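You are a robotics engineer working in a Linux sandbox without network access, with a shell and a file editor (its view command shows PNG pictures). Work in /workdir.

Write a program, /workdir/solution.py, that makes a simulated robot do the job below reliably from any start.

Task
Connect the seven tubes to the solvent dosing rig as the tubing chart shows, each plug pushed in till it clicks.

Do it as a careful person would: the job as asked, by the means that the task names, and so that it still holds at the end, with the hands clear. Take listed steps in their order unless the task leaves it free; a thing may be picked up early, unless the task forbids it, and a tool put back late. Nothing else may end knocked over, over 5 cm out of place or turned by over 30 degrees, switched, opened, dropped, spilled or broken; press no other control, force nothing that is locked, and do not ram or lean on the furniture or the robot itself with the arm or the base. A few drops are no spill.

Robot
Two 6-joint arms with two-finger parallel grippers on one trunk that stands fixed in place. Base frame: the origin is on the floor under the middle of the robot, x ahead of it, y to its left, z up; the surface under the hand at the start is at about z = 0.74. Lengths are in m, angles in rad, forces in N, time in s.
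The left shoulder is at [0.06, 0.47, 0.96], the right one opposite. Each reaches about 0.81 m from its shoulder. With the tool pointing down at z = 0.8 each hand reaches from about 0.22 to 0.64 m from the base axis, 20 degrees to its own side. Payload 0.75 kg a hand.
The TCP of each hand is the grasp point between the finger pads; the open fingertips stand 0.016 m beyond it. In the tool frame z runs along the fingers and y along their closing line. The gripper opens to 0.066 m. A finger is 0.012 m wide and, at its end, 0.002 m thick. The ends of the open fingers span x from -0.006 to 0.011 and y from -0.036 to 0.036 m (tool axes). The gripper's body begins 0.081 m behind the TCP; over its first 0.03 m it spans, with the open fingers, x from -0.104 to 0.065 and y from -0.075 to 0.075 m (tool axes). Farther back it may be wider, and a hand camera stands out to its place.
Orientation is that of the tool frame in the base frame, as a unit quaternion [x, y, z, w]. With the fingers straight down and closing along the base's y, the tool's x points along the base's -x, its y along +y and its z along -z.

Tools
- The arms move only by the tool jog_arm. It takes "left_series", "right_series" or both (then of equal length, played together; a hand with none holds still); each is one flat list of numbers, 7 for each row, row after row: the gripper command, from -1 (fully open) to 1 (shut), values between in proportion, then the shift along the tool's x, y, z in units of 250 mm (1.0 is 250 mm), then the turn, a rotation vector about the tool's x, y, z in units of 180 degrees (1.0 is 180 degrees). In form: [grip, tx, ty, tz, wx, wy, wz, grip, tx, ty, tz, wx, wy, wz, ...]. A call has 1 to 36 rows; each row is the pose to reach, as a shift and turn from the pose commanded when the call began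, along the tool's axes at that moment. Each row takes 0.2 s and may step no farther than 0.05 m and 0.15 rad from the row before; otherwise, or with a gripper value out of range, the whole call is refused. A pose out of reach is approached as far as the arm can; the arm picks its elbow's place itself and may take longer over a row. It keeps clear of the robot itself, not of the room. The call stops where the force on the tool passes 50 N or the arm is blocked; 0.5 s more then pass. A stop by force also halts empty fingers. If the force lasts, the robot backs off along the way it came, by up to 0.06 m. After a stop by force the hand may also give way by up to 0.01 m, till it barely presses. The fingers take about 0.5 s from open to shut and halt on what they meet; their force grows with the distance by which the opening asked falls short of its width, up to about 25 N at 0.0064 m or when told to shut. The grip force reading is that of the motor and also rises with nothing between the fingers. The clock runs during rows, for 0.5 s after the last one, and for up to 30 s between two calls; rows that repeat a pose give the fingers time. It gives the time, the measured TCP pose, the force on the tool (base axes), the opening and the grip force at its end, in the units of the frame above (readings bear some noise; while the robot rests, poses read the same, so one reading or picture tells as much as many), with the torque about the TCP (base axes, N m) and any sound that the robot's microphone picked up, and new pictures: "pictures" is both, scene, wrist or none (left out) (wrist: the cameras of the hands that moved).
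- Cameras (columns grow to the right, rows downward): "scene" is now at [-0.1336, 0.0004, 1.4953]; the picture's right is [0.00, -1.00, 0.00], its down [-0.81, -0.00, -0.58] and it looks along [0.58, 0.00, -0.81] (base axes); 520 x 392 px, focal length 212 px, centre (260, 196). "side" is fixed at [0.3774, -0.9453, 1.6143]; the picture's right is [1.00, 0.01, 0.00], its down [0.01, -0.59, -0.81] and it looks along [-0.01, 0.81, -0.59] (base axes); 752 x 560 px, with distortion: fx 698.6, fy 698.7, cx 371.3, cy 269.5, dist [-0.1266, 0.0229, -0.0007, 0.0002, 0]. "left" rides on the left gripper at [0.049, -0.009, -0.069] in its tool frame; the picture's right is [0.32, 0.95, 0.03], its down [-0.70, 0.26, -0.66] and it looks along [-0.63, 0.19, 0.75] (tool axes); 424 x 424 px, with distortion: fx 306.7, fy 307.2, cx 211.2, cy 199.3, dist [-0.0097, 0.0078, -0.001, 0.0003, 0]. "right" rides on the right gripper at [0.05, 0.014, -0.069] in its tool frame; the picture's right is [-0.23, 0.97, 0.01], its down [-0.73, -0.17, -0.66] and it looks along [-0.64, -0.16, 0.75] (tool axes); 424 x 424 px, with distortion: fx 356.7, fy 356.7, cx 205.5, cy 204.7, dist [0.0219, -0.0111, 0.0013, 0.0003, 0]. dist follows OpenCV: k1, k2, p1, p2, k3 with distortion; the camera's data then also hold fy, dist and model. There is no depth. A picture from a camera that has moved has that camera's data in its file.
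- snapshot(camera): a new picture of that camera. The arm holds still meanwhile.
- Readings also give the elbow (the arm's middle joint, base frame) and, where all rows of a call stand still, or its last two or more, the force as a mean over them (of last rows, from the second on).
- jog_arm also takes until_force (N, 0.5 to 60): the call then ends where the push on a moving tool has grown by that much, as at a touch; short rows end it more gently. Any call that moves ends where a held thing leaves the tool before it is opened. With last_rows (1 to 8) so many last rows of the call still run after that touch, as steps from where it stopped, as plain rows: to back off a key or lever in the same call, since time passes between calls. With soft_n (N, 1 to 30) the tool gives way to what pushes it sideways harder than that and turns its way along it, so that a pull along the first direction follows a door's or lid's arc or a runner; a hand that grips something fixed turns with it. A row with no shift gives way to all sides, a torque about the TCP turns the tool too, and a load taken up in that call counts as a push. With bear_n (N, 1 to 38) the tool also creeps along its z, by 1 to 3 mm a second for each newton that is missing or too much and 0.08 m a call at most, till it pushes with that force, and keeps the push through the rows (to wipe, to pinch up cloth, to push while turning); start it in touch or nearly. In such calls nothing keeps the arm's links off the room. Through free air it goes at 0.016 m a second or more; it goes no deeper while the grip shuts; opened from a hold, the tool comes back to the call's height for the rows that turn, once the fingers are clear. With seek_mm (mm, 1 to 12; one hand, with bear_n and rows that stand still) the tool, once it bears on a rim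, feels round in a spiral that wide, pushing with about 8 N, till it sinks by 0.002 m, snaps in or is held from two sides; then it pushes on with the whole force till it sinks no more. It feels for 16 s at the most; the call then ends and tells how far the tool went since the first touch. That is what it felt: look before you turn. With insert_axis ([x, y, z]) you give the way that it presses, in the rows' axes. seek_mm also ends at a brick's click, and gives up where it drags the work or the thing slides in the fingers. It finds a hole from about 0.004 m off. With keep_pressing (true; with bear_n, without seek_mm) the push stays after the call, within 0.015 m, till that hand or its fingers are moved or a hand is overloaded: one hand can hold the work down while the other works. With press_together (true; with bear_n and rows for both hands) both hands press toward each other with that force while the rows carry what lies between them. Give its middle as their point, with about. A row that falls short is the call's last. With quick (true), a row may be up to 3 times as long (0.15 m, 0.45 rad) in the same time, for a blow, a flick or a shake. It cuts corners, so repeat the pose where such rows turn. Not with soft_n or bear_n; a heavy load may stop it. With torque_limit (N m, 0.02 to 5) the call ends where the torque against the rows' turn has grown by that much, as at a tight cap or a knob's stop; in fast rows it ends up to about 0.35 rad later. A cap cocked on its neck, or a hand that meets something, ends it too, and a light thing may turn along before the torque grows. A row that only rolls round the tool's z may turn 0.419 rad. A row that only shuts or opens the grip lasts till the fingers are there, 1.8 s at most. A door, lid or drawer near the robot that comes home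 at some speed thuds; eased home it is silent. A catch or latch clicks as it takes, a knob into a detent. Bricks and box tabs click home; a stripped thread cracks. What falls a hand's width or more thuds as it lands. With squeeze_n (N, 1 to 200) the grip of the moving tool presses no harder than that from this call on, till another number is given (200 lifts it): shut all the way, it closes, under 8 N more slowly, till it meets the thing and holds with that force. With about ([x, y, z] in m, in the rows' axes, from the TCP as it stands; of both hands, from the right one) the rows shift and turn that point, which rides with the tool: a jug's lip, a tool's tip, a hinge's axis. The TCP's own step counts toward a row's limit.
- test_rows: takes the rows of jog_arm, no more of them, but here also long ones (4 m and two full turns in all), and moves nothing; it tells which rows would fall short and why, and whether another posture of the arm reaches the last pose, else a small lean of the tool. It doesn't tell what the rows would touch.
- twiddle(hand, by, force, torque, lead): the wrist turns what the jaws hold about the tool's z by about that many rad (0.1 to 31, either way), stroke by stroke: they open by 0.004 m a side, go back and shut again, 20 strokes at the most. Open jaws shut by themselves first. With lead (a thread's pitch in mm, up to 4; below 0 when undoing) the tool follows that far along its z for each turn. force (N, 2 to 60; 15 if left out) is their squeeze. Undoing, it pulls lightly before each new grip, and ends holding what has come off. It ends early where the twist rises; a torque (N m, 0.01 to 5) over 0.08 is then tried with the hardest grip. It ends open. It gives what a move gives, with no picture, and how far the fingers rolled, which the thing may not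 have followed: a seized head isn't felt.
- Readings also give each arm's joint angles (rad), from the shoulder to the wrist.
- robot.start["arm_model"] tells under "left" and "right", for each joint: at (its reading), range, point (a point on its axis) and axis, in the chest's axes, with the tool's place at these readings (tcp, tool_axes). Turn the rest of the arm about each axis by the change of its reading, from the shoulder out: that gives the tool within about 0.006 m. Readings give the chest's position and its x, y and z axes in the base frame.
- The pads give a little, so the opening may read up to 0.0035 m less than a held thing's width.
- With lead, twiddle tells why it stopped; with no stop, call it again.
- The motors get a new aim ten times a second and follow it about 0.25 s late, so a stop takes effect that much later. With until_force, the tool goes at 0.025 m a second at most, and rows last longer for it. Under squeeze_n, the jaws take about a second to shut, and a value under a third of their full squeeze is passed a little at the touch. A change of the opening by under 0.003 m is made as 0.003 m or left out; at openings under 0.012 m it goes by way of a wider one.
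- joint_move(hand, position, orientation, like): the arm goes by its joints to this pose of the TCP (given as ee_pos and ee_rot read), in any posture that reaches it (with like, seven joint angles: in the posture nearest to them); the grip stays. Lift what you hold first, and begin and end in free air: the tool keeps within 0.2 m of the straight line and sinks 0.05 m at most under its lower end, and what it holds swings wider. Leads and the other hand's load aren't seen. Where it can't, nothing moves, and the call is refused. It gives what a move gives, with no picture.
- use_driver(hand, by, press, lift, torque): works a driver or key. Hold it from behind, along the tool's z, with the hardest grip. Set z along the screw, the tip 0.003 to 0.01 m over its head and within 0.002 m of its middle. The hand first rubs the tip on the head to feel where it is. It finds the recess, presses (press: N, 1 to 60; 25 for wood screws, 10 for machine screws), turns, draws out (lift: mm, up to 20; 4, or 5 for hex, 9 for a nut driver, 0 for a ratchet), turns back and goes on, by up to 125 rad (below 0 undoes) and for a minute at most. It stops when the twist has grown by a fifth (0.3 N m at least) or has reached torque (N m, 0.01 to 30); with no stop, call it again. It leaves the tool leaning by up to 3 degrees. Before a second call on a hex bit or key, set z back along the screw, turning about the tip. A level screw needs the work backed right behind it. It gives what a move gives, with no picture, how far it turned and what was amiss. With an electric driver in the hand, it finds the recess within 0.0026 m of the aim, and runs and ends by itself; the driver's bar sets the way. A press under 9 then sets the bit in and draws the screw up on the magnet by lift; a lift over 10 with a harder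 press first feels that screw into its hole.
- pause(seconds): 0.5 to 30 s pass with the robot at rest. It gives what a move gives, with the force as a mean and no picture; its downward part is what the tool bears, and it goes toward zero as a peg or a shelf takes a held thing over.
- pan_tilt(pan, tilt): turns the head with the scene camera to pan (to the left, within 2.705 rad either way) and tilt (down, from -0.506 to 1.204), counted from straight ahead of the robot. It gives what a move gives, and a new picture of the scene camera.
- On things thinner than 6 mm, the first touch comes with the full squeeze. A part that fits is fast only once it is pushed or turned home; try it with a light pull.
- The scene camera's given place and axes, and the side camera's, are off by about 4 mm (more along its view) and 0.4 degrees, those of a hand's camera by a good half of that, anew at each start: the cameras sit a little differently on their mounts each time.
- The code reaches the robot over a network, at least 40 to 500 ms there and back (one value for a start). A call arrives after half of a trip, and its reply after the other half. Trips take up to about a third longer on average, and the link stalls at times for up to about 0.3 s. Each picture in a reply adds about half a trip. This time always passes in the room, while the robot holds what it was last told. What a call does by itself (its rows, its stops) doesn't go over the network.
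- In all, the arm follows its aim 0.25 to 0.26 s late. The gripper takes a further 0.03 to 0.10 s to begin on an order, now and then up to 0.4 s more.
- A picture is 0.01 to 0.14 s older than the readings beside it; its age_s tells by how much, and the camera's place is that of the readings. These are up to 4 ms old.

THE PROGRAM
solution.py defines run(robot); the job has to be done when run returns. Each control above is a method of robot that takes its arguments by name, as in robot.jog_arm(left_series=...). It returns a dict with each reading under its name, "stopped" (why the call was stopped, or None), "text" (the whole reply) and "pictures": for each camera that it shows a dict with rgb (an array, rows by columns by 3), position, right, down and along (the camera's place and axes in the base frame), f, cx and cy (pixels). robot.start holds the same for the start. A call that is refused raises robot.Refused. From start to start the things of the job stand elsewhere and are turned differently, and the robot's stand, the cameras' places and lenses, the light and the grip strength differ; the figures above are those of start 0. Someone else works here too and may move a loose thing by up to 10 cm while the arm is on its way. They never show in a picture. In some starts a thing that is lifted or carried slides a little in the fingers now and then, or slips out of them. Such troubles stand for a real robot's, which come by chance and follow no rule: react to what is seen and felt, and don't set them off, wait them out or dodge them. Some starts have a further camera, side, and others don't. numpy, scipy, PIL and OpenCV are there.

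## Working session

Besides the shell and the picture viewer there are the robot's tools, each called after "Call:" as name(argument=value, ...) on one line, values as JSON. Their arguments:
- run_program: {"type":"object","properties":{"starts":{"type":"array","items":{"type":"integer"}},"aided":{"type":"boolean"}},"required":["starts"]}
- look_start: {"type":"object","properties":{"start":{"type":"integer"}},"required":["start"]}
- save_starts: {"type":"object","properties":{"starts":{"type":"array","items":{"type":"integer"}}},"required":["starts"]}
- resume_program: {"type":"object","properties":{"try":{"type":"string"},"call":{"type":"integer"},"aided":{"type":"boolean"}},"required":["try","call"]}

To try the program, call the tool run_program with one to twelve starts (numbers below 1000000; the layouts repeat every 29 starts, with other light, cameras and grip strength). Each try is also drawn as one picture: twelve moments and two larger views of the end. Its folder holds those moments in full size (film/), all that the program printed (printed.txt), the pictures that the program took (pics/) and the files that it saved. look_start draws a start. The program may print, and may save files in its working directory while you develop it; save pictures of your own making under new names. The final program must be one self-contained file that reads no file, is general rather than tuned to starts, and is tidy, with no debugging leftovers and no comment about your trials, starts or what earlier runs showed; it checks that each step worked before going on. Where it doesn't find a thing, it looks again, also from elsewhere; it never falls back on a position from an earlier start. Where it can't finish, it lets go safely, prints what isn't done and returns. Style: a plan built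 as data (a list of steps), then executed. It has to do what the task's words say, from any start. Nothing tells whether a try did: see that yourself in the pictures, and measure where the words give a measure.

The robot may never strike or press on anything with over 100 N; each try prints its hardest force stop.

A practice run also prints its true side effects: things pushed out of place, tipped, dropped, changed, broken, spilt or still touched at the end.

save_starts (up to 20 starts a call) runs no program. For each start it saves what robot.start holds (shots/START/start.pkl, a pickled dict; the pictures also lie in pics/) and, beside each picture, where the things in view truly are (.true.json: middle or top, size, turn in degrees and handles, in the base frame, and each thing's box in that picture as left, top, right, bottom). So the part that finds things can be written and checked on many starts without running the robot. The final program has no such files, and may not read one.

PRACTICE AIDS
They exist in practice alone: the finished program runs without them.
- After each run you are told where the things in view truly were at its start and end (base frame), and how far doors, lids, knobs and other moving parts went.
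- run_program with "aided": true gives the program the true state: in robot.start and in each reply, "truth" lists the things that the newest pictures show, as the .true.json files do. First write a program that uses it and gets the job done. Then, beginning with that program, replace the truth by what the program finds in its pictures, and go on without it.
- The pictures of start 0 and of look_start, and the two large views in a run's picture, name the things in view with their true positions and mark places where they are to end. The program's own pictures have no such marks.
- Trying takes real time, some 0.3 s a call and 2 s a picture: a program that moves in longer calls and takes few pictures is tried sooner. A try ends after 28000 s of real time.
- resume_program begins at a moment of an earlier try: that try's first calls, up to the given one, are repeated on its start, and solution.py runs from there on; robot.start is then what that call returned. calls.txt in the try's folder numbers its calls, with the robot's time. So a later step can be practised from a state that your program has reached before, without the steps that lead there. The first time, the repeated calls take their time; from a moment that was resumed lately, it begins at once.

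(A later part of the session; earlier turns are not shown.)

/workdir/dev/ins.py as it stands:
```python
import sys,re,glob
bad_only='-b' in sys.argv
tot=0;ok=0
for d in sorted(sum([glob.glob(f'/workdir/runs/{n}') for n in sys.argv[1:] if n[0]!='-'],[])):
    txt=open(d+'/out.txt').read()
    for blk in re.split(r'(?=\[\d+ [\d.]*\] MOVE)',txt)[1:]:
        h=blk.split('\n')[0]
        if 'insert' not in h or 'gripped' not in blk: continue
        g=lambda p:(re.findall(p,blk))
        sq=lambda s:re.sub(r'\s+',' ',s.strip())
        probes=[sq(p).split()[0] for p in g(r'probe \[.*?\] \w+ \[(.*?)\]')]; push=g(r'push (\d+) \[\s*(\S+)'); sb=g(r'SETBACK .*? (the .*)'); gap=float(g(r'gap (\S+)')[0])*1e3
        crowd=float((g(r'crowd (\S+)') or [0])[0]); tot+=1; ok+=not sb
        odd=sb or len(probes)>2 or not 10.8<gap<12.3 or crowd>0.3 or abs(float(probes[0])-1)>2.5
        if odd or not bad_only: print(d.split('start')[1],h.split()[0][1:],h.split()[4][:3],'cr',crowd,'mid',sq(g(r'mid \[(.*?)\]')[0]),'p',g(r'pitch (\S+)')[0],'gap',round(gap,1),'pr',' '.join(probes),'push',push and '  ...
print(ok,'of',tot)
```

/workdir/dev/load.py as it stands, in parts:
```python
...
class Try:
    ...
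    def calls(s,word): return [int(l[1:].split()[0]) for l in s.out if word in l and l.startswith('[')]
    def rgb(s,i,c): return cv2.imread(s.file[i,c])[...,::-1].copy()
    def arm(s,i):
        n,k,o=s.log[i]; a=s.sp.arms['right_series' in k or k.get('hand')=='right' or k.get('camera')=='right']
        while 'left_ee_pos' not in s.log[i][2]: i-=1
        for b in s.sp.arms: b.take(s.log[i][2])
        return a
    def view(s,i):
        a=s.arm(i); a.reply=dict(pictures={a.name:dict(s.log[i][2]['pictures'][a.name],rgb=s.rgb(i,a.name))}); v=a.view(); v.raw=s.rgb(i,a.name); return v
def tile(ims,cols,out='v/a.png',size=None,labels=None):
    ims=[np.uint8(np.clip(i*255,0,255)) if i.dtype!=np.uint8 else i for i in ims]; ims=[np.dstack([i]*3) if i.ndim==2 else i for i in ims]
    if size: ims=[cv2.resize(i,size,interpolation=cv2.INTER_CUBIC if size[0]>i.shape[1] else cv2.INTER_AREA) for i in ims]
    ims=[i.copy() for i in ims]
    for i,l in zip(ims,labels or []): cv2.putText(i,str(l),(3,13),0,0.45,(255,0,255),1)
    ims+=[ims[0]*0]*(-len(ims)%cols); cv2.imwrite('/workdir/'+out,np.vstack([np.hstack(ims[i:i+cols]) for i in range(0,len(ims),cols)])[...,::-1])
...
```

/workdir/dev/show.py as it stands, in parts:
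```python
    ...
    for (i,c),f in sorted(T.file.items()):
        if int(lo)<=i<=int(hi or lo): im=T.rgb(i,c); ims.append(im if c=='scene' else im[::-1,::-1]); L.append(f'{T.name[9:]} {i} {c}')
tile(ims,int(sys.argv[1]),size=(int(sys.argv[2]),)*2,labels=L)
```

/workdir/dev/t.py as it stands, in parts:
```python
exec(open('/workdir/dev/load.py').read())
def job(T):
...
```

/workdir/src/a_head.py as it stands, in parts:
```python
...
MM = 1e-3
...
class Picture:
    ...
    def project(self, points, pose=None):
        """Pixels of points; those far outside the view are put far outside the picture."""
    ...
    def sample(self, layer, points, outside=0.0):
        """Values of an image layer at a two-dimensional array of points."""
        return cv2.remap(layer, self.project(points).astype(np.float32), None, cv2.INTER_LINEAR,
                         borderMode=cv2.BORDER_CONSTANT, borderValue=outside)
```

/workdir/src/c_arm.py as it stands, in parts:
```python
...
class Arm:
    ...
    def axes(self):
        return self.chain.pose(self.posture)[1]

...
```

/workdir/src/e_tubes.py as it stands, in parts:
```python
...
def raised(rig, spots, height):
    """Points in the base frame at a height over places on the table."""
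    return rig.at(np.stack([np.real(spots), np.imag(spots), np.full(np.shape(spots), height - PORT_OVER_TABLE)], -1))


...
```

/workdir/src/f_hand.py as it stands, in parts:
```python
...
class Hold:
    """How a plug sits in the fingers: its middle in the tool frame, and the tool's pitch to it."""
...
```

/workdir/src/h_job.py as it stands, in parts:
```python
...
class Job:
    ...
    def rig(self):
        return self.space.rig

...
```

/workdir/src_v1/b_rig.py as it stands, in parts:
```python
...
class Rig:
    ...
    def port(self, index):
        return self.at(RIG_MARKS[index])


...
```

```bash
cd /workdir && cat > dev/top.py <<'E'
exec(open('/workdir/dev/load.py').read())
# top.py cols mm_per_px try [call ranges]
cols=int(sys.argv[1]); res=float(sys.argv[2])*MM; ims=[];L=[]
X,Y=np.meshgrid(np.arange(0.03,-0.34,-res),np.arange(0.62,-0.5,-res),indexing='ij')
def px(z): return (int(round((0.62-z.imag)/res)),int(round((0.03-z.real)/res)))
def top(T,i):
    n=[n for n in T.notes if n[0]==i and n[1]=='survey'][0][2]
    I=sorted({k for k,c in T.file if k<=i and c!='scene'})[-n['views']:]
    V=[T.view(k) for k in I[:2]]; P=raised(T.rig,X+1j*Y,3*MM)
    src=np.argmax([v.sample(np.float32(~v.fingers),P)/np.linalg.norm(P-v.place,axis=-1) for v in V],axis=0)
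    S=[v.sample(v.rgb/np.percentile(v.grey,80)*0.85,P) for v in V]
    im=np.uint8(np.clip(np.choose(src[...,None],S),0,1)*255).copy()
    if os.environ.get('LINES'):
        for c,l in n['lines'].items():
            for z in l: cv2.circle(im,px(z),1,(255,0,255),-1)
    for m in T.notes:
        if m[0]==i and m[1]=='MOVE':
            cv2.circle(im,px(m[2]['spot']),5,(255,0,255),1)
            if m[2]['shift']: cv2.arrowedLine(im,px(m[2]['spot']),px(m[2]['spot']+m[2]['shift']),(255,0,255),1,tipLength=0.1)
    return im
args=sys.argv[3:]
for k,a in enumerate(args):
    if '_' in a:
        T=Try(a); S=T.calls('survey'); mv={int(l[1:].split()[0]):' '.join(l.replace('tube to','').split()[3:9]+l.split()[-1:]) for l in T.out if 'MOVE' in l}
        if k+1==len(args) or '_' in args[k+1]: I=S
        else: continue
    else:
        lo,_,hi=a.partition('-'); I=[i for i in S if int(lo)<=i<=int(hi or lo)]
    for i in I: ims.append(top(T,i)); L.append(f'{T.name[9:]} {i} '+mv.get(i,''))
tile(ims,cols,labels=L)
E
python3 dev/top.py 4 2.8 012_start4 0-500
```

```text
(no output)
```

View /workdir/v/a.png

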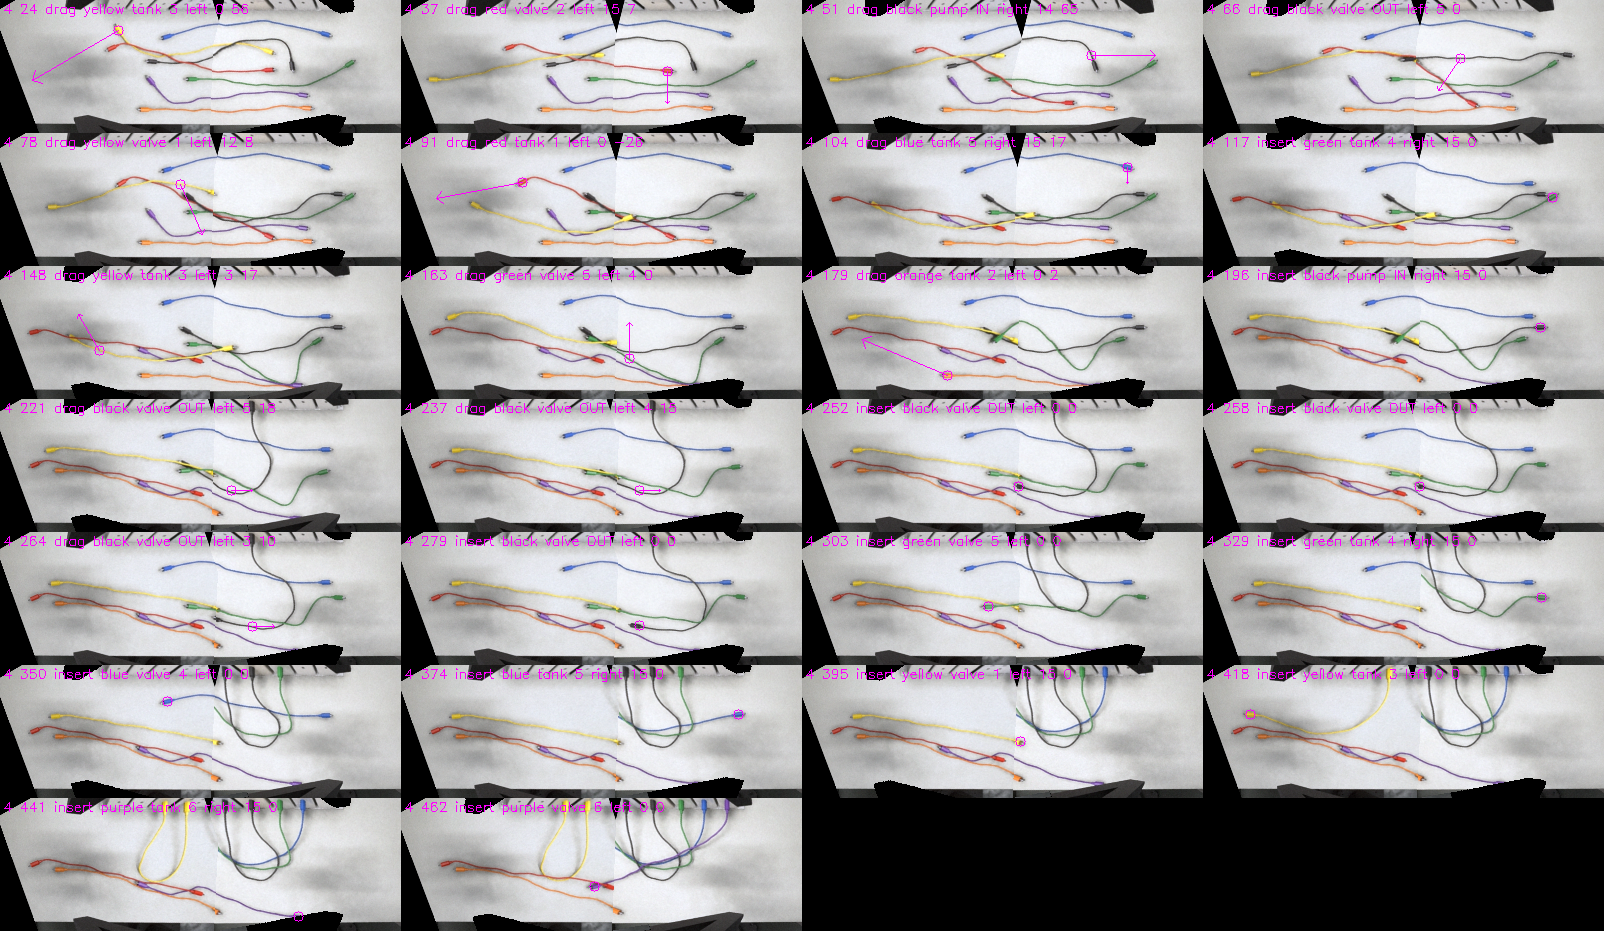

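```bash
cd /workdir && sed -n '/^\[117 /,/^\[140 /p' runs/012_start4/out.txt | cut -c1-150; python3 dev/ins.py -b '012_*' | cut -c1-220; cat /tmp/h.py
```

```text
[117 304.5] survey 0 2 red47 ora46 yel44 gre46 blu45 pur45 bla46 -0.318
[117 304.5] plan gre15:0.13 bla0:0.19 blu0:0.11 pur15:0.09 red15:0.20 yel15:0.10 ora0:0.08
[117 304.5] MOVE insert green tube to tank 4 right 15 (-0.149-0.357j) 0 0
[119 316.2] close green [ 0.7 -3.   0. ] 0 match 0.81 crowd 0.0
[122 320.2] lowered [1.  2.8 4.2] [-0.5 -0.2  0.1] [-2.4, -1.5, 9.8]
[123 321.7] gripped green table 4.1 mid [ 1.9 -4.1 13. ] pitch 30.3 gap 0.0109 21.8
[126 328.9] drawn green 11 [-16.8  -0.6   6. ] 0.0109
[127 330.4]   lined [-3.8 -1.3  8.5]
[128 333.7]  probe [0. 9.] False [0.1 3.7 8.4] [-6.9, -2.4, 1.3] 0.0109
[129 335.2]   lined [-3.2  0.2  0.7]
[130 338.4]  probe [0. 0.] False [ 1.   1.3 -1.3] [-7.2, -3.2, 1.8] 0.0109
[131 339.9]   lined [-4.7  0.2  1.2]
[132 343.9]  probe [0.  0.7] True [3.  0.7 0.1] [-5.1, -0.2, 0.6] 0.0109
[133 346.4]  push 13 [ 3.8  1.  -0.6] [-16.1, -4.3, 2.6] 0.0112
[134 348.9]  push 19 [ 5.9  1.2 -1.7] [-21.6, -3.7, 2.2] 0.0112
[135 351.3]  push 25 [ 9.7  1.1 -1.8] [-23.4, -1.1, 0.7] 0.0112
[136 353.3]    !! jog_arm stopped in row 7 (right hand): the arm was blocked (hand on something outside); the commanded pose is now the measured one 
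[136 353.3]  push 31 [16.8  0.2  2.3] [-0.7, -1.2, 1.9] 0.0112
[137 354.4]  slack [16.7  0.3  2.4]
[138 356.2] SETBACK green the plug didn't click
[138 356.2] aside (-0.2-0.26j) -90 0.11
[148 389.3] survey 0 4 red46 ora46 yel47? gre45 blu46 pur46 bla46 -0.316
[148 389.3] plan gre0:0.11 bla0:0.16 blu0:0.10 yel*15:0.51 ora*0:0.38 pur15:0.12 red15:0.07
[148 389.3] MOVE drag yellow tube to tank 3 left 3 (-0.204+0.342j) (0.1+0.06j) 17
[149 405.5] close yellow [-0.6  0.  -4.3] None match None crowd 0.0
[152 414.0] lowered [ 1.6 -4.9  1.5] [ 0.5 -0.3  0. ] [0.6, 0.7, 1.4]
[153 415.4] pinched 0.003 0.9
[163 440.3] survey 0 4 red46 ora46 yel46 gre46 blu45 pur46 bla46 -0.32
[163 440.3] plan gre*0:0.33 bla0:0.22 blu0:0.10 yel15:0.06 ora*0:0.36 pur15:0.11 red15:0.07
[163 440.3] MOVE drag green tube to valve 5 left 4 (-0.227-0.018j) (0.1+0j) 0
[165 455.3] close green [ 1.5 -0.9 -4.3] None match None crowd 0.0
[168 463.5] lowered [-0.  -0.2  0.5] [-0.  -0.1  0.3] [-2.3, 3.5, 5.0]
[169 465.0] pinched 0.003 0.3
[179 490.1] survey 0 4 red46 ora46 yel46 gre46 blu45 pur46 bla52? -0.32
[179 490.1] plan bla15:0.20 blu0:0.10 yel15:0.17 gre0:0.15 ora*0:0.36 pur15:0.11 red15:0.07
[179 490.1] MOVE drag orange tube to tank 2 left 0 (-0.275+0.213j) (0.1+0.24j) 2
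[181 509.6] close orange [0.1 2.6 0. ] 0 match 0.96 crowd 0.0
[184 514.1] lowered [-0.4 -1.9  0.5] [ 0.1 -0.  -0.3] [-1.2, 0.8, 1.2]
[185 515.5] pinched 0.0112 0.4
[196 548.0] survey 0 4 red46 ora46 yel46 gre45 blu46 pur46 bla44? -0.32
[196 548.0] plan bla15:0.07 blu0:0.10 pur15:0.11 yel15:0.17 red15:0.07 gre0:0.09 ora15:0.14
[196 548.0] MOVE insert black tube to pump IN right 15 (-0.141-0.324j) 0 0
[198 564.2] close black [-1.5 -4.1  0. ] -1 match 0.81 crowd 0.0
[201 568.3] lowered [-3.   3.1  0.5] [-0.4  0.8  0.2] [0.7, 0.1, 1.8]
[202 569.8] gripped black table 0.4 mid [-2.1 -1.9 15.4] pitch 29.4 gap 0.0112 22.1
[205 578.5] drawn black 10 [-12.8   4.2  22.7] 0.0112
[206 580.0]   lined [-3.2 -1.1  8.6]
[207 583.3]  probe [0. 9.] False [0.9 2.9 8.4] [-7.6, -2.0, 0.1] 0.0112
[208 584.9]   lined [-4.7 -0.5  0.9]
[209 586.3]   lined [-3.2  0.4 -0.6]
[210 589.6]  probe [0. 0.] False [ 3.1  1.4 -0.2] [-4.1, 0.2, 1.1] 0.0112
[211 592.1]  push 13 [ 5.6  1.1 -0.6] [-16.1, -4.7, 1.2] 0.0112
[212 594.5]    !! jog_arm  snap
[212 594.5]  push 19 [ 9.7  1.1 -1. ] [-16.3, -0.1, 1.8] 0.0112
[213 595.6]  slack [9.3 0.7 0. ]
[221 621.0] survey 0 4 red46 ora46 yel46 gre46 blu46 pur46 bla48? -0.32
[221 621.0] plan bla*0:0.44 gre0:0.23 blu0:0.09 yel15:0.06 pur15:0.11 red15:0.07 ora15:0.13
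[221 621.0] MOVE drag black tube to valve OUT left 5 (-0.225-0.025j) -0.06j 18
[222 635.6] close black [-0.6 -0.2 -4.3] None match None crowd 0.0
[225 643.8] lowered [0.1 0.  0.4] [-0.1 -0.3 -0. ] [-4.5, 4.6, 5.5]
[226 645.2] pinched 0.003 0.3
[237 676.0] survey 0 4 red46 ora46 yel46 gre46 blu45 pur46 bla46? -0.32
[237 676.0] plan bla*0:0.53 gre0:0.36 blu0:0.11 yel15:0.06 pur15:0.11 red15:0.07 ora15:0.13
[237 676.0] MOVE drag black tube to valve OUT left 4 (-0.225-0.045j) -0.06j 15
[239 695.0] close black [-1.  -1.6 -4.3] None match None crowd 0.0
[242 702.9] lowered [ 0.3 -0.1  0.5] [-0.   0.  -0.3] [-2.9, 4.0, 6.3]
[243 704.3] pinched 0.003 0.5
[252 727.9] survey 0 3 red46 ora46 yel46 gre45 blu45 pur46 bla46 -0.32
[252 727.9] plan bla0:0.00 gre0:0.22 blu0:0.10 yel15:0.06 pur15:0.11 red15:0.07 ora15:0.13
[252 727.9] MOVE insert black tube to valve OUT left 0 (-0.213+0.016j) 0 0
[254 743.1] SETBACK black the tube isn't where it was seen
[258 760.1] survey 0 3 red46 ora46 yel46 gre45 blu45 pur46 bla46 -0.32
[258 760.1] plan bla0:0.50 gre0:0.22 blu0:0.10 yel15:0.06 pur15:0.11 red15:0.07 ora15:0.13
[258 760.1] MOVE insert black tube to valve OUT left 0 (-0.212+0.017j) 0 0
[260 774.7] SETBACK black the tube isn't where it was seen
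[264 791.9] survey 0 3 red46 ora46 yel46 gre45 blu45 pur46 bla46 -0.32
[264 791.9] plan bla*0:0.62 blu0:0.11 gre0:0.22 yel15:0.06 pur15:0.11 red15:0.07 ora15:0.13
[264 791.9] MOVE drag black tube to valve OUT left 3 (-0.232-0.086j) -0.06j 10
[266 806.2] close black [-0.1 -0.1 -4.3] None match None crowd 0.0
[269 809.7] lowered [1.3 1.7 0.6] [-0.3 -0.5  0.3] [-1.1, 0.7, 3.5]
[270 811.1] pinched 0.003 0.3
[279 832.2] survey 0 3 red46 ora46 yel46 gre45 blu45 pur46 bla45 -0.32
[279 832.2] plan bla0:0.50 gre0:0.21 blu0:0.10 yel15:0.06 pur15:0.11 red15:0.07 ora15:0.13
[279 832.2] MOVE insert black tube to valve OUT left 0 (-0.23-0.046j) 0 0
[281 845.9] close black [ 1.  -0.4  0. ] -2 match 0.65 crowd 0.0
[284 850.1] lowered [0.1 1.2 0.4] [-0.1 -0.4  0.3] [-5.4, 7.1, 8.6]
[285 851.5] gripped black table 0.4 mid [ 0.6 -1.5 14.2] pitch 30.4 gap 0.0112 21.4
[288 859.6] drawn black 9 [-18.4  -0.7   5.2] 0.0112
[289 861.1]   lined [-4.   0.6  8.2]
[290 864.4]  probe [0. 9.] False [ 0.1 -2.4  7.3] [-10.6, 6.1, 2.8] 0.0112
[291 865.8]   lined [-4.1 -1.1  0.8]
[292 867.3]   lined [-3.7  1.5  0. ]
[293 868.7]   lined [-3.6 -0.6  0.1]
[294 872.0]  probe [0. 0.] False [ 3.7 -0.1 -0.1] [-7.9, 2.7, 3.8] 0.0112
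[295 874.4]  push 13 [ 7.6 -0.   0. ] [-9.5, 1.3, -1.0] 0.0112
[296 876.9]    !! jog_arm  snap
[296 876.9]  push 19 [10.3  0.4 -0.3] [-21.7, 6.9, 2.9] 0.0112
[297 878.0]  slack [ 9.9 -0.  -0.2]
[303 893.6] survey 0 3 red46 ora46 yel46 gre45 blu45 pur46 bla44 -0.32
[303 893.6] plan gre0:0.20 blu0:0.11 yel15:0.06 pur15:0.11 red15:0.07 ora15:0.13
[303 893.6] MOVE insert green tube to valve 5 left 0 (-0.178+0.099j) 0 0
[305 905.0] close green [0.1 3.3 0. ] 0 match 0.83 crowd 0.25
[308 909.1] lowered [-1.8 -1.5  3.6] [ 0.3  0.2 -0.2] [-4.2, 1.6, 9.5]
[309 910.5] gripped green table 3.5 mid [-0.8  3.6 14.8] pitch 29.8 gap 0.0112 21.9
[312 919.7] drawn green 7 [-17.3  -1.3   5.9] 0.0112
[313 921.4]   lined [-4.2  1.3  8.2]
[314 924.7]  probe [0. 9.] False [ 0.5 -1.9  7.8] [-9.7, 4.5, 0.9] 0.0112
[315 926.1]   lined [-4.2 -0.5  0.1]
[316 929.4]  probe [0. 0.] False [ 1.3 -1.1 -0.9] [-11.1, 4.6, 2.1] 0.0112
[317 930.9]   lined [-3.9 -0.6  0.5]
[318 934.9]  probe [0.  0.7] True [ 1.   0.7 -3.4] [-8.4, 3.3, -1.9] 0.0112
[319 936.4]   lined [-4.7  0.5  4.3]
[320 940.4]  probe [0. 4.] True [3.7 0.3 2.1] [-7.1, 2.1, 1.7] 0.0112
[321 942.9]  push 13 [6.3 0.2 1.3] [-16.3, 5.3, 1.0] 0.0112
[322 945.3]    !! jog_arm  snap
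[322 945.3]  push 19 [9.9 0.4 1.4] [-20.8, 4.3, 1.4] 0.0112
[323 946.4]  slack [9.7 0.1 1.5]
[329 963.0] survey 0 3 red46 ora46 yel46 gre46 blu45 pur46 bla44 -0.32
[329 963.0] plan gre15:0.00 blu0:0.10 yel15:0.06 pur15:0.11 red15:0.07 ora15:0.13
[329 963.0] MOVE insert green tube to tank 4 right 15 (-0.153-0.327j) 0 0
[330 971.8] close green [-1.6 -4.5  0. ] -1 match 0.8 crowd 0.0
[333 975.8] lowered [-2.1  2.5  0.7] [-0.4  0.5  0.6] [-0.3, 0.1, 3.5]
[334 977.2] gripped green table 0.5 mid [-1.5 -1.3 15.1] pitch 29.6 gap 0.0112 22.2
[337 986.6] drawn green 11 [-13.1   4.4  21.5] 0.0112
[338 988.2]   lined [-3.6 -1.   9.5]
[339 991.4]  probe [0. 9.] False [1.3 1.6 8. ] [-8.8, -2.0, 1.6] 0.0112
[340 992.9]   lined [-3.4  0.4  0.2]
[341 996.1]  probe [0. 0.] False [ 3.2  0.7 -1. ] [-3.6, -0.2, 1.0] 0.0112
[342 998.6]  push 13 [ 5.5  0.9 -1.4] [-14.5, -2.8, 1.4] 0.0112
[343 1001.0]    !! jog_arm  snap
[343 1001.0]  push 19 [ 9.7  0.8 -1.1] [-17.5, -0.1, 0.7] 0.0112
[344 1002.1]  slack [ 9.5  0.5 -0.9]
[350 1018.4] survey 0 3 red46 ora46 yel46 gre44 blu45 pur46 bla45 -0.32
[350 1018.4] plan blu0:0.10 yel15:0.06 pur15:0.11 red15:0.07 ora15:0.14
[350 1018.4] MOVE insert blue tube to valve 4 left 0 (-0.071+0.152j) 0 0
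[352 1030.3] close blue [0.1 5.  0. ] 0 match 0.89 crowd 0.0
[355 1034.3] lowered [-1.8 -2.5  0.9] [ 0.2  0.5 -0.4] [-1.1, 0.3, 0.2]
[356 1035.7] gripped blue table 0.8 mid [-0.4  3.6 15.7] pitch 24.7 gap 0.0112 22.4
[359 1045.3] drawn blue 6 [-17.1  -1.3   6.1] 0.0112
[360 1046.9]   lined [-4.2  0.2  8.8]
[361 1050.1]  probe [0. 9.] False [ 0.  -1.   7.1] [-11.4, 3.8, 2.5] 0.0112
[362 1051.5]   lined [-4.2  1.6 -0.2]
[363 1053.0]   lined [-4.1 -1.6  0.3]
[364 1054.5]   lined [-4.1  0.6 -0.5]
[365 1057.7]  probe [0. 0.] False [ 3.1 -0.4 -0.7] [-8.1, 3.1, 1.3] 0.0112
[366 1060.2]  push 13 [ 5.9 -0.  -0.8] [-14.3, 2.7, 2.0] 0.0112
[367 1062.7]    !! jog_arm  snap
[367 1062.7]  push 19 [10.2  0.1  0.3] [-18.2, 3.7, 2.7] 0.0112
[368 1063.7]  slack [10.1 -0.2  0.4]
[374 1079.9] survey 0 3 red46 ora46 yel46 gre44 blu46 pur46 bla45 -0.32
[374 1079.9] plan blu15:0.00 yel15:0.06 pur15:0.11 red15:0.07 ora15:0.13
[374 1079.9] MOVE insert blue tube to tank 5 right 15 (-0.108-0.324j) 0 0
[375 1087.2] close blue [-1.2 -4.7  0. ] -1 match 0.9 crowd 0.0
[378 1091.3] lowered [-2.9  2.7  1. ] [-0.5  0.6  0.6] [0.7, -0.1, 1.6]
[379 1092.8] gripped blue table 0.8 mid [-1.9 -2.4 15.2] pitch 29.5 gap 0.0112 21.6
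[382 1101.3] drawn blue 12 [-11.8   4.4  21. ] 0.0112
[383 1102.9]   lined [-4.7 -0.7  8.8]
[384 1106.1]  probe [0. 9.] False [1.3 2.3 8.8] [-9.1, -1.9, 1.3] 0.0112
[385 1107.6]   lined [-3.4  0.3  0.5]
[386 1110.9]  probe [0. 0.] False [ 3.1  0.9 -0.8] [-5.4, -2.0, 3.7] 0.0112
[387 1113.3]  push 13 [ 6.2  1.  -1. ] [-12.4, -1.9, 0.6] 0.0112
[388 1115.8]    !! jog_arm  snap
[388 1115.8]  push 19 [10.1  0.7 -0.8] [-17.9, -1.3, 0.4] 0.0112
[389 1116.8]  slack [ 9.9  0.5 -0.6]
[395 1132.2] survey 0 3 red46 ora46 yel46 gre44 blu45 pur46 bla44 -0.32
[395 1132.2] plan yel15:0.06 pur15:0.11 red15:0.07 ora15:0.13
[395 1132.2] MOVE insert yellow tube to valve 1 left 15 (-0.184+0.01j) 0 0
[397 1140.9] close yellow [ 0.5 -1.   0. ] 0 match 0.96 crowd 0.0
[400 1145.2] lowered [-0.2  0.6  1. ] [-0.  -0.1  0.6] [-3.9, 4.0, 6.8]
[401 1146.7] gripped yellow table 0.9 mid [ 0.4 -1.  14.2] pitch 30.2 gap 0.0112 21.6
[404 1156.2] drawn yellow 3 [-16.3  -1.2   6.4] 0.0112
[405 1157.8]   lined [-3.5 -0.2  9. ]
[406 1161.0]  probe [0. 9.] False [ 1.2 -0.3  7.2] [-12.5, 2.8, 3.4] 0.0112
[407 1162.4]   lined [-4.8 -0.6  1.1]
[408 1163.9]   lined [-3.6  0.5 -0.6]
[409 1167.2]  probe [0. 0.] False [ 3.3  0.1 -1.5] [-7.5, 2.2, 1.7] 0.0112
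[410 1169.6]  push 13 [ 6.   0.3 -1.2] [-14.3, 2.8, 2.4] 0.0112
[411 1172.1]    !! jog_arm  snap
[411 1172.1]  push 19 [ 9.8  0.3 -1.1] [-19.7, 2.7, -0.7] 0.0112
[412 1173.1]  slack [ 9.7  0.  -1.1]
[418 1188.4] survey 0 3 red46 ora46 yel46 gre44 blu45 pur46 bla45 -0.32
[418 1188.4] plan yel0:0.00 pur15:0.11 red15:0.07 ora15:0.13
[418 1188.4] MOVE insert yellow tube to tank 3 left 0 (-0.108+0.489j) 0 0
[420 1198.9] close yellow [-0.8  0.1  0. ] 1 match 0.95 crowd 0.0
[423 1203.3] lowered [ 0.5 -4.2  0.8] [ 0.6 -0.3 -0.3] [0.6, 0.6, 0.2]
[424 1204.8] gripped yellow table 0.7 mid [ 0.9  4.2 13.4] pitch 30.3 gap 0.0112 22.1
[427 1213.2] drawn yellow 2 [-15.3  -1.6   7.5] 0.0112
[428 1214.9]   lined [-4.2  0.7  8.2]
[429 1218.2]  probe [0. 9.] False [ 0.2 -0.1  6.7] [-12.3, 2.3, 2.7] 0.0112
[430 1219.6]   lined [-4.6 -0.8  0.1]
[431 1221.1]   lined [-3.8 -0.6 -0.2]
[432 1224.4]  probe [0. 0.] False [4.4 0.1 0.2] [-6.7, 0.3, 1.0] 0.0112
[433 1227.1]  push 13 [8.5 0.4 0.2] [-12.8, 2.1, 1.9] 0.0112
[434 1229.6]    !! jog_arm  snap
[434 1229.6]  push 19 [10.5  0.6  0.5] [-22.8, 1.7, 2.8] 0.0112
[435 1230.7]  slack [10.5  0.4  0.4]
[441 1247.0] survey 0 3 red46 ora46 yel44 gre44 blu45 pur46 bla44 -0.32
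[441 1247.0] plan pur15:0.11 red15:0.07 ora15:0.14
[441 1247.0] MOVE insert purple tube to tank 6 right 15 (-0.3-0.214j) 0 0
[442 1254.0] close purple [-2.5 -0.7  0. ] -1 match 0.86 crowd 0.0
[445 1258.3] lowered [-2.   0.5  0.7] [-0.1  0.3  0.2] [-2.1, -2.3, 5.5]
[446 1259.8] gripped purple table 0.8 mid [-0.3 -0.8 16.1] pitch 30.0 gap 0.0112 21.5
[449 1269.1] drawn purple 13 [-11.9   5.   21.2] 0.0112
[450 1270.6]   lined [-3.5 -0.2  8.8]
[451 1273.9]  probe [0. 9.] False [2.  1.9 8.2] [-6.6, -1.0, 1.4] 0.0112
[452 1275.5]   lined [-3.7  0.3  0.1]
[453 1278.8]  probe [0. 0.] False [ 3.4  0.3 -0.7] [-6.2, -0.9, 2.0] 0.0112
[454 1281.2]  push 13 [ 5.6  0.4 -1.5] [-12.8, -1.2, 1.4] 0.0112
[455 1283.7]    !! jog_arm  snap
[455 1283.7]  push 19 [10.   0.5 -1.1] [-15.9, 1.5, 0.0] 0.0112
[456 1284.9]  slack [ 9.8  0.4 -0.8]
[462 1300.8] survey 0 3 red46 ora46 yel44 gre44 blu44 pur45 bla44 -0.318
[462 1300.8] plan pur0:0.28 red15:0.13 ora15:0.13
[462 1300.8] MOVE insert purple tube to valve 6 left 0 (-0.215+0.08j) 0 0
[463 1309.8] close purple [-2.1  2.   0. ] 171 match 0.57 crowd 0.59
[466 1319.5] lowered [1.  3.9 1. ] [-0.7 -0.3  0.1] [0.4, 0.6, 2.5]
[467 1321.1] gripped purple table 0.8 mid [ 1.3 -3.2 13.3] pitch 30.1 gap 0.0116 21.8
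[470 1329.9] drawn purple 8 [-21.2  -4.9   5.6] 0.0112
[471 1331.4]   lined [-10.2  -0.1   2.9]
[472 1332.9]   lined [-7.7 -0.7  4.7]
[473 1334.3]   lined [-6.6 -0.4  6.3]
[474 1337.6]  probe [0. 9.] False [-2.7 -2.3  3.9] [-21.3, 6.9, 1.4] 0.0112
[475 1339.1]   lined [-0.8  0.4  2.8]
[476 1340.6]   lined [-1.2  1.   2.2]
[477 1342.1]   lined [-1.8  1.   1.8]
[478 1345.3]  probe [0. 0.] False [ 0.9 -1.1 -1.9] [-14.8, 7.3, 2.2] 0.0112
[479 1346.8]   lined [-1.4  0.8  2.6]
[480 1348.2]   lined [-2.5  0.3  3.4]
[481 1349.7]   lined [-2.5 -0.1  1.4]
[482 1353.8]  probe [0.  0.7] True [ 0.1 -2.1 -2.9] [-9.4, 2.1, 0.0] 0.0112
[483 1355.2]   lined [-3.1  1.3  4.7]
[484 1356.7]   lined [-3.5  0.7  4.1]
[485 1360.8]  probe [0. 4.] True [-0.8 -3.9 -1. ] [-9.4, 2.0, 1.3] 0.0112
[486 1362.2]   lined [-4.2 -0.8 -2.9]
[487 1363.7]   lined [-3.2  0.2 -2.8]
[488 1367.7]  probe [ 0. -3.] True [ 0.   1.2 -9.4] [-8.9, 2.6, 1.0] 0.0112
[489 1369.2]   lined [-4.1  3.1  0.2]
[490 1370.6]   lined [-4.3  3.4  1.1]
[491 1374.7]  probe [3. 1.] True [-0.9 -1.5 -4. ] [-8.3, 2.0, 0.7] 0.0112
[492 1376.1]   lined [-3.2 -2.   2.2]
[493 1377.5]   lined [-4.5 -3.7  0.5]
[494 1379.0]   lined [-3.7 -2.   1. ]
[495 1383.1]  probe [-3.  1.] True [-0.7 -7.  -3.4] [-8.6, 3.0, 1.7] 0.0112
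[496 1384.9] SETBACK purple the pin didn't find the hole
[496 1384.9] aside (-0.16+0.02j) 50 0.08
[504 1408.8] survey 0 3 red46 ora46 yel44 gre44 blu44 pur44 bla44 -0.318
[504 1408.8] plan pur0:0.14 ora15:0.24 red*15:0.58
[504 1408.8] MOVE drag red tube to tank 1 left 2 (-0.162+0.284j) (-0.04+0.24j) 11
[505 1416.5] close red [-0.3  0.1 -4.3] None match None crowd 0.0
[508 1424.7] lowered [-0.9 -2.   0.1] [ 0.   0.3 -0.2] [-2.5, 0.3, 3.3]
[509 1426.1] pinched 0.0023 -0.0
[518 1451.2] survey 0 3 red47 ora46 yel44 gre46 blu44 pur43 bla46 -0.318
[518 1451.2] plan pur0:0.10 red0:0.41 ora15:0.11
[518 1451.2] MOVE insert purple tube to valve 6 left 0 (-0.163+0.018j) 0 0
[519 1459.6] close purple [-0.1  0.3  0. ] -3 match 0.79 crowd 0.0
[522 1464.0] lowered [-1.2  2.2  1.1] [-0.4  0.3  0.4] [-1.5, 1.3, 4.2]
[523 1465.4] gripped purple table 0.9 mid [-0.8 -0.9 14.7] pitch 29.9 gap 0.0112 22.1
[527 1477.6] drawn purple 8 [-18.3  -1.7   5.4] 0.0112
[528 1479.2]   lined [-4.3  0.9  9.2]
[529 1482.4]  probe [0. 9.] False [3.7 1.4 7.1] [-7.9, 1.6, 0.8] 0.0112
[530 1483.8]   lined [-3.5  0.2 -0.4]
[531 1487.1]  probe [0. 0.] False [ 1.1 -1.7 -0.7] [-9.4, 3.0, 1.3] 0.0112
[532 1488.6]   lined [-3.6  0.9  1.4]
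[533 1490.0]   lined [-4.5  0.2  0.3]
[534 1494.1]  probe [0.  0.7] True [ 1.2 -0.8 -4. ] [-7.3, 4.6, 1.7] 0.0112
[535 1495.5]   lined [-3.7  0.7  3.7]
[536 1499.6]  probe [0. 4.] True [ 1.3 -0.9  0.7] [-7.7, 2.6, -0.2] 0.0112
[537 1501.0]   lined [-4.7 -1.5 -3.2]
[538 1502.5]   lined [-4.1 -0.1 -3. ]
[539 1506.6]  probe [ 0. -3.] True [ 3.3  0.5 -6.8] [-4.2, 1.3, -0.6] 0.0112
[540 1509.0]  push 13 [ 3.8  0.5 -7.9] [-20.2, 6.0, 3.8] 0.0112
[541 1511.5]  push 19 [ 4.6  0.3 -8.8] [-24.3, 8.1, 2.3] 0.0112
[542 1514.0]  push 25 [  8.    0.4 -11.1] [-23.1, 3.6, -2.9] 0.0112
[543 1516.4]  push 31 [13.9  0.5 -8.2] [-32.2, 6.0, 0.8] 0.0112
[544 1518.1]    !! jog_arm stopped in row 6 (left hand): the arm was blocked; the commanded pose is now the measured one 
[544 1518.1]  push 36 [13.3 -0.1 -8.9] [-4.8, 2.4, 6.9] 0.0112
[545 1519.2]  slack [13.  -0.1 -8.7]
[546 1520.8] SETBACK purple the plug didn't click
[546 1520.8] aside (-0.12+0.02j) 50 0.06
[554 1543.8] survey 0 3 red47 ora46 yel44 gre50 blu44 pur38 bla46 -0.318
[554 1543.8] plan pur*0:0.29 red0:0.41 ora15:0.11
[554 1543.8] MOVE drag purple tube to valve 6 left 4 (-0.096-0.069j) (-0.04+0j) 9
[555 1552.0] close purple [-8.4  0.7 -4.3] None match None crowd 0.0
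[558 1555.7] lowered [1.8 2.5 0.7] [-0.4 -0.4  0.1] [-0.3, -0.3, 1.3]
[559 1557.3] pinched 0.0 0.6
[559 1557.3] SETBACK purple the fingers missed the tube
[565 1574.8] survey 0 3 red47 ora46 yel44 gre47 blu44 pur38 bla46 -0.318
[565 1574.8] plan pur*0:0.30 red0:0.41 ora15:0.11
[565 1574.8] MOVE drag purple tube to valve 6 left 0 (-0.126+0.02j) (-0.04+0j) -58
[566 1582.8] close purple [  1.  -14.6   0. ] -23 match 0.8 crowd 0.0
[569 1587.7] lowered [3.8 0.5 1.9] [-0.2 -0.4 -0.5] [-4.1, 4.2, 6.4]
[570 1589.3] pinched 0.0119 2.0
[579 1611.8] survey 0 3 red47 ora46 yel44 gre47 blu44 pur38 bla46 -0.318
[579 1611.8] plan pur0:0.46 red0:0.41 ora15:0.11
[579 1611.8] MOVE insert purple tube to valve 6 left 0 (-0.164+0.007j) 0 0
[580 1619.5] close purple [  1.9 -10.6   0. ] -14 match 0.81 crowd 0.0
[583 1623.9] lowered [2.4 2.5 1.4] [-0.2 -0.2 -0.6] [-3.1, 3.8, 7.5]
[584 1625.3] gripped purple table 1.3 mid [ 2.8 -1.3 12.2] pitch 30.3 gap 0.0112 22.3
[587 1630.1] drawn purple 8 [-11.5  -2.   22.2] 0.0112
[588 1631.6]   lined [-4.2 -0.1  9.2]
[589 1634.9]  probe [0. 9.] False [ 2.7 -0.7  8.4] [-7.2, 2.3, 0.6] 0.0112
[590 1636.3]   lined [-4.1 -0.5  0.3]
[591 1639.6]  probe [0. 0.] False [ 1.  -1.8 -0.9] [-10.8, 3.2, 1.6] 0.0112
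[592 1641.0]   lined [-3.7  0.2  0.7]
[593 1645.1]  probe [0.  0.7] True [ 1.2 -0.9 -3.1] [-9.1, 3.7, -0.8] 0.0112
[594 1646.5]   lined [-3.3 -0.2  3.8]
[595 1650.6]  probe [0. 4.] True [1.2 0.1 0.9] [-8.0, 3.8, 0.1] 0.0112
[596 1652.0]   lined [-3.6 -0.1 -2.9]
[597 1656.1]  probe [ 0. -3.] True [ 1.6  0.8 -7.3] [-6.3, 3.0, -0.8] 0.0112
[598 1657.6]   lined [-5.1  3.2  0.6]
[599 1661.6]  probe [3. 1.] True [ 1.2  2.5 -2.6] [-8.7, 3.7, -0.3] 0.0112
[600 1663.1]   lined [-3.8 -2.2  0.8]
[601 1664.6]   lined [-4.1 -3.6  1. ]
[602 1668.6]  probe [-3.  1.] True [ 1.2 -3.6 -3.2] [-6.3, 2.8, -0.9] 0.0112
[603 1670.3] SETBACK purple the pin didn't find the hole
[603 1670.3] aside (-0.12+0.02j) 50 0.06
[611 1693.0] survey 0 3 red47 ora46 yel44 gre50 blu44 pur38 bla46 -0.318
[611 1693.0] plan pur*0:0.48 red0:0.44 ora15:0.11
[611 1693.0] MOVE drag purple tube to valve 6 left 5 (-0.098-0.091j) (-0.04+0j) 8
[612 1701.2] close purple [-0.5  0.2 -4.3] None match None crowd 0.0
[615 1704.7] lowered [1.  2.6 1. ] [-0.6 -0.4  0.5] [0.0, -0.7, 0.6]
[616 1706.2] pinched 0.0 0.7
[616 1706.2] SETBACK purple the fingers missed the tube
[622 1723.3] survey 0 3 red47 ora46 yel44 gre50 blu44 pur38 bla46 -0.318
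[622 1723.3] plan pur*0:1.02 red0:0.41 ora15:0.11
[622 1723.3] MOVE drag purple tube to valve 6 left 4 (-0.096-0.067j) (-0.04+0j) 10
[623 1731.0] close purple [-7.6  0.7 -4.3] None match None crowd 0.0
[626 1734.8] lowered [-0.7  0.9  0.5] [ 0.2 -0.2 -0.1] [-4.9, 3.5, 7.5]
[627 1736.2] pinched 0.0 0.6
[627 1736.2] SETBACK purple the fingers missed the tube
[633 1753.2] survey 0 3 red47 ora46 yel44 gre50 blu44 pur38 bla46 -0.318
[633 1753.2] plan pur0:0.95 red0:0.41 ora15:0.11
[633 1753.2] MOVE insert purple tube to valve 6 left 0 (-0.127+0.018j) 0 0
[634 1760.8] close purple [  2.5 -13.1   0. ] -22 match 0.81 crowd 0.0
[637 1765.2] lowered [1.5 0.9 1. ] [-0.  -0.2 -0.4] [-4.0, 2.7, 5.9]
[638 1766.6] gripped purple table 0.9 mid [ 2.8 -2.2 12.6] pitch 30.2 gap 0.0116 21.8
[641 1771.5] drawn purple 8 [-11.3  -1.5  21.6] 0.0112
[642 1773.1]   lined [-4.2 -0.2  9.2]
[643 1776.3]  probe [0. 9.] False [7.4 4.9 8.8] [-5.1, 3.4, 1.4] 0.0112
[644 1777.8]   lined [-5.  -1.6 -0.2]
[645 1779.2]   lined [-2.8  0.6  0.2]
[646 1782.5]  probe [0. 0.] False [ 1.5 -0.5 -0.5] [-9.6, 4.0, 2.0] 0.0112
[647 1784.0]   lined [-4.2  0.7  0.2]
[648 1785.4]   lined [-3.9  0.1  1.5]
[649 1786.9]   lined [-4.3 -0.5  1. ]
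[650 1790.9]  probe [0.  0.7] True [ 1.4  0.8 -4.2] [-7.9, 3.0, -2.3] 0.0112
[651 1792.4]   lined [-3.3  0.3  3.6]
[652 1796.5]  probe [0. 4.] True [ 1.5 -1.9  0.6] [-4.7, 0.9, -0.3] 0.0112
[653 1797.9]   lined [-5.2  0.2 -3.5]
[654 1802.0]  probe [ 0. -3.] True [ 1.6 -0.9 -6. ] [-8.4, 3.2, -0.6] 0.0112
[655 1803.4]   lined [-3.4  3.5  1.3]
[656 1807.5]  probe [3. 1.] True [ 1.8  3.4 -3.1] [-9.9, 4.0, -0.1] 0.0112
[657 1808.9]   lined [-3.7 -3.   1.6]
[658 1813.0]  probe [-3.  1.] True [ 1.8 -4.8 -2.7] [-7.8, 3.0, 1.3] 0.0112
[659 1814.6] SETBACK purple the pin didn't find the hole
[659 1814.6] aside (-0.16+0.02j) 50 0.08
[667 1837.5] survey 0 3 red47 ora46 yel44 gre47 blu44 pur37 bla46 -0.318
[667 1837.5] plan pur*0:0.61 red0:0.41 ora15:0.11
[667 1837.5] MOVE drag purple tube to valve 6 left 1 (-0.143-0.002j) 0j -38
[668 1845.3] close purple [-3.3 -4.7 -4.3] None match None crowd 0.0
[671 1848.9] lowered [1.7 2.7 0.4] [-0.2 -0.3 -0.2] [-3.3, 2.2, 4.6]
[672 1850.4] pinched 0.0026 0.5
[681 1871.8] survey 0 3 red47 ora46 yel44 gre47 blu44 pur37 bla46 -0.318
[681 1871.8] plan pur*0:0.92 red0:0.41 ora15:0.11
[681 1871.8] MOVE drag purple tube to valve 6 left 4 (-0.126-0.078j) (-0.04+0j) -1
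[682 1879.9] close purple [-3.2 -4.9 -4.3] None match None crowd 0.0
[685 1883.4] lowered [-0.1  1.6  0.5] [ 0.1 -0.2 -0.2] [-3.7, 3.6, 5.1]
[686 1884.9] pinched 0.0003 0.5
[686 1884.9] SETBACK purple the fingers missed the tube
[689 1891.4] cpu 323.368847505
0 180 red cr 0.84 mid 2.4 -2.4 12.8 p 30.4 gap 11.5 pr 1.7 0.4 0.4 3.1 push 19 10.6 OK
0 381 pur cr 0.46 mid -1.2 1.1 15. p 29.7 gap 11.5 pr 0.7 4.4 push 19 10.9 OK
23 286 yel cr 0.42 mid 1.9 -1.5 13.2 p 30.6 gap 11.4 pr 0.2 1.2 1.1 0.8 0.8 1. 1.2 push [] the pin didn't find the hole
23 327 yel cr 0.0 mid -0.2 -1.3 14.4 p 29.9 gap 11.2 pr 1.6 1.9 1.5 3.5 push 36 4.8 the plug didn't click
23 371 pur cr 0.0 mid -1.7 -0.3 15.1 p 29.6 gap 11.4 pr 2.6 3.2 push 36 7.9 the plug didn't click
23 403 yel cr 0.0 mid 1.7 -5.4 12.8 p 30.3 gap 11.6 pr 1.8 1.2 1.2 1.1 1.1 1.1 1. push [] the pin didn't find the hole
23 461 yel cr 0.0 mid -1. -2.9 14.7 p 30.0 gap 11.2 pr 1.1 0.9 1. 0.8 0.9 0.9 3. push 36 5.3 the plug didn't click
23 524 yel cr 0.0 mid 0.4 -3.5 13.1 p 29.8 gap 11.2 pr 2.4 1.1 0.9 1. 1. 1.3 1.2 push [] the pin didn't find the hole
23 646 yel cr 0.95 mid 3.7 -6. 12.3 p 30.5 gap 11.4 pr 2.3 0.1 3.4 push 36 6. the plug didn't click
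23 710 yel cr 0.0 mid 0.6 -3. 13.8 p 30.2 gap 11.4 pr 1.7 3.1 push 36 4.7 the plug didn't click
27 172 blu cr 0.57 mid -0.7 -1.1 14.4 p 30.2 gap 13.2 pr 3.3 0.6 -1.9 -4.4 -4.8 -2.2 -4.5 push [] the pin didn't find the hole
27 369 yel cr 0.0 mid 0.1 5.3 12.1 p 30.2 gap 11.4 pr 1.8 1.2 1.1 4. push 19 9.5 OK
27 436 blu cr 0.0 mid -4.4 8.3 16.2 p 29.6 gap 11.4 pr  push [] the fingers hold no plug
27 487 blu cr 0.41 mid 1.4 5.9 13.1 p 30.4 gap 13.2 pr 1.9 2.7 push 13 8.4 the plug didn't click
4 117 gre cr 0.0 mid 1.9 -4.1 13. p 30.3 gap 10.9 pr 0.1 1. 3. push 31 16.8 the plug didn't click
4 303 gre cr 0.25 mid -0.8 3.6 14.8 p 29.8 gap 11.2 pr 0.5 1.3 1. 3.7 push 19 9.9 OK
4 462 pur cr 0.59 mid 1.3 -3.2 13.3 p 30.1 gap 11.6 pr -2.7 0.9 0.1 -0.8 0. -0.9 -0.7 push [] the pin didn't find the hole
4 518 pur cr 0.0 mid -0.8 -0.9 14.7 p 29.9 gap 11.2 pr 3.7 1.1 1.2 1.3 3.3 push 36 13.3 the plug didn't click
4 579 pur cr 0.0 mid 2.8 -1.3 12.2 p 30.3 gap 11.2 pr 2.7 1. 1.2 1.2 1.6 1.2 1.2 push [] the pin didn't find the hole
4 633 pur cr 0.0 mid 2.8 -2.2 12.6 p 30.2 gap 11.6 pr 7.4 1.5 1.4 1.5 1.6 1.8 1.8 push [] the pin didn't find the hole
29 of 45
exec(open('/workdir/dev/load.py').read())
ims=[];L=[]
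for s,cs in ((0,(37,314,423)),(2,(39,337,417)),(23,(226,275)),(26,(381,)),(27,(112,238)),(6,(382,424,446)),(15,(196,))):
    T=Try(f'011_start{s}')
    for c in cs:
        i,_,n=[n for n in T.notes if n[1]=='drawn' and n[0]>c][0]; v=T.view(i); a=T.arm(i); h=Hold(**n['hold'])
        mid=a.place+a.axes@h.middle; ax=a.axes@h.axis; im=v.raw.copy()
        for t in (-0.0207,-0.0122,0.0122,0.0207): cv2.circle(im,tuple(int(x) for x in v.project(mid+t*ax)),2,(255,255,255),-1)
        cx,cy=v.project(mid).astype(int); r=130; im=cv2.copyMakeBorder(im,r,r,r,r,0)[cy+20:cy+2*r+20,cx:cx+2*r]
        ims.append(im); L.append(f'{s} {c}')
tile(ims,5,labels=L)
```

```bash
cd /workdir && cat > dev/cut.py <<'E'
import sys,re
for l in open(f'/workdir/runs/{sys.argv[1]}/out.txt'):
    m=re.match(r'\[(\d+) ([\d.]*)\]\s+(.*)',l)
    if m and int(sys.argv[2])<=int(m[1])<=int(sys.argv[3]) and (len(sys.argv)<5 or re.search(sys.argv[4],l)): print(m[1],re.sub(' +',' ',m[3])[:140])
E
cat > dev/held.py <<'E'
exec(open('/workdir/dev/load.py').read())
ims=[];L=[]
for a in sys.argv[2:]:
    if '_' in a: T=Try(a); continue
    c=int(a); i,_,n=[n for n in T.notes if n[1]=='drawn' and n[0]>c][0]; v=T.view(i); a=T.arm(i); h=Hold(**n['hold'])
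    mid=a.place+a.axes@h.middle; ax=a.axes@h.axis; im=v.raw.copy()
    for t in (-0.0207,-0.0122,0.0122,0.0207): cv2.circle(im,tuple(int(x) for x in v.project(mid+t*ax)),2,(255,255,255),-1)
    cv2.circle(im,tuple(int(x) for x in v.project(T.rig.port(n['port']))),2,(0,255,255),-1)
    cx,cy=v.project(mid).astype(int); r=130; im=cv2.copyMakeBorder(im,r,r,r,r,0)[cy+20:cy+2*r+20,cx:cx+2*r]
    ims.append(im); L.append(f'{T.name[9:]} {c}')
tile(ims,int(sys.argv[1]),labels=L)
E
python3 dev/held.py 5 012_start4 117 329 462 518 579 633 012_start23 286 327 371 403 461 524 605 646 710
```

```text
(no output)
```

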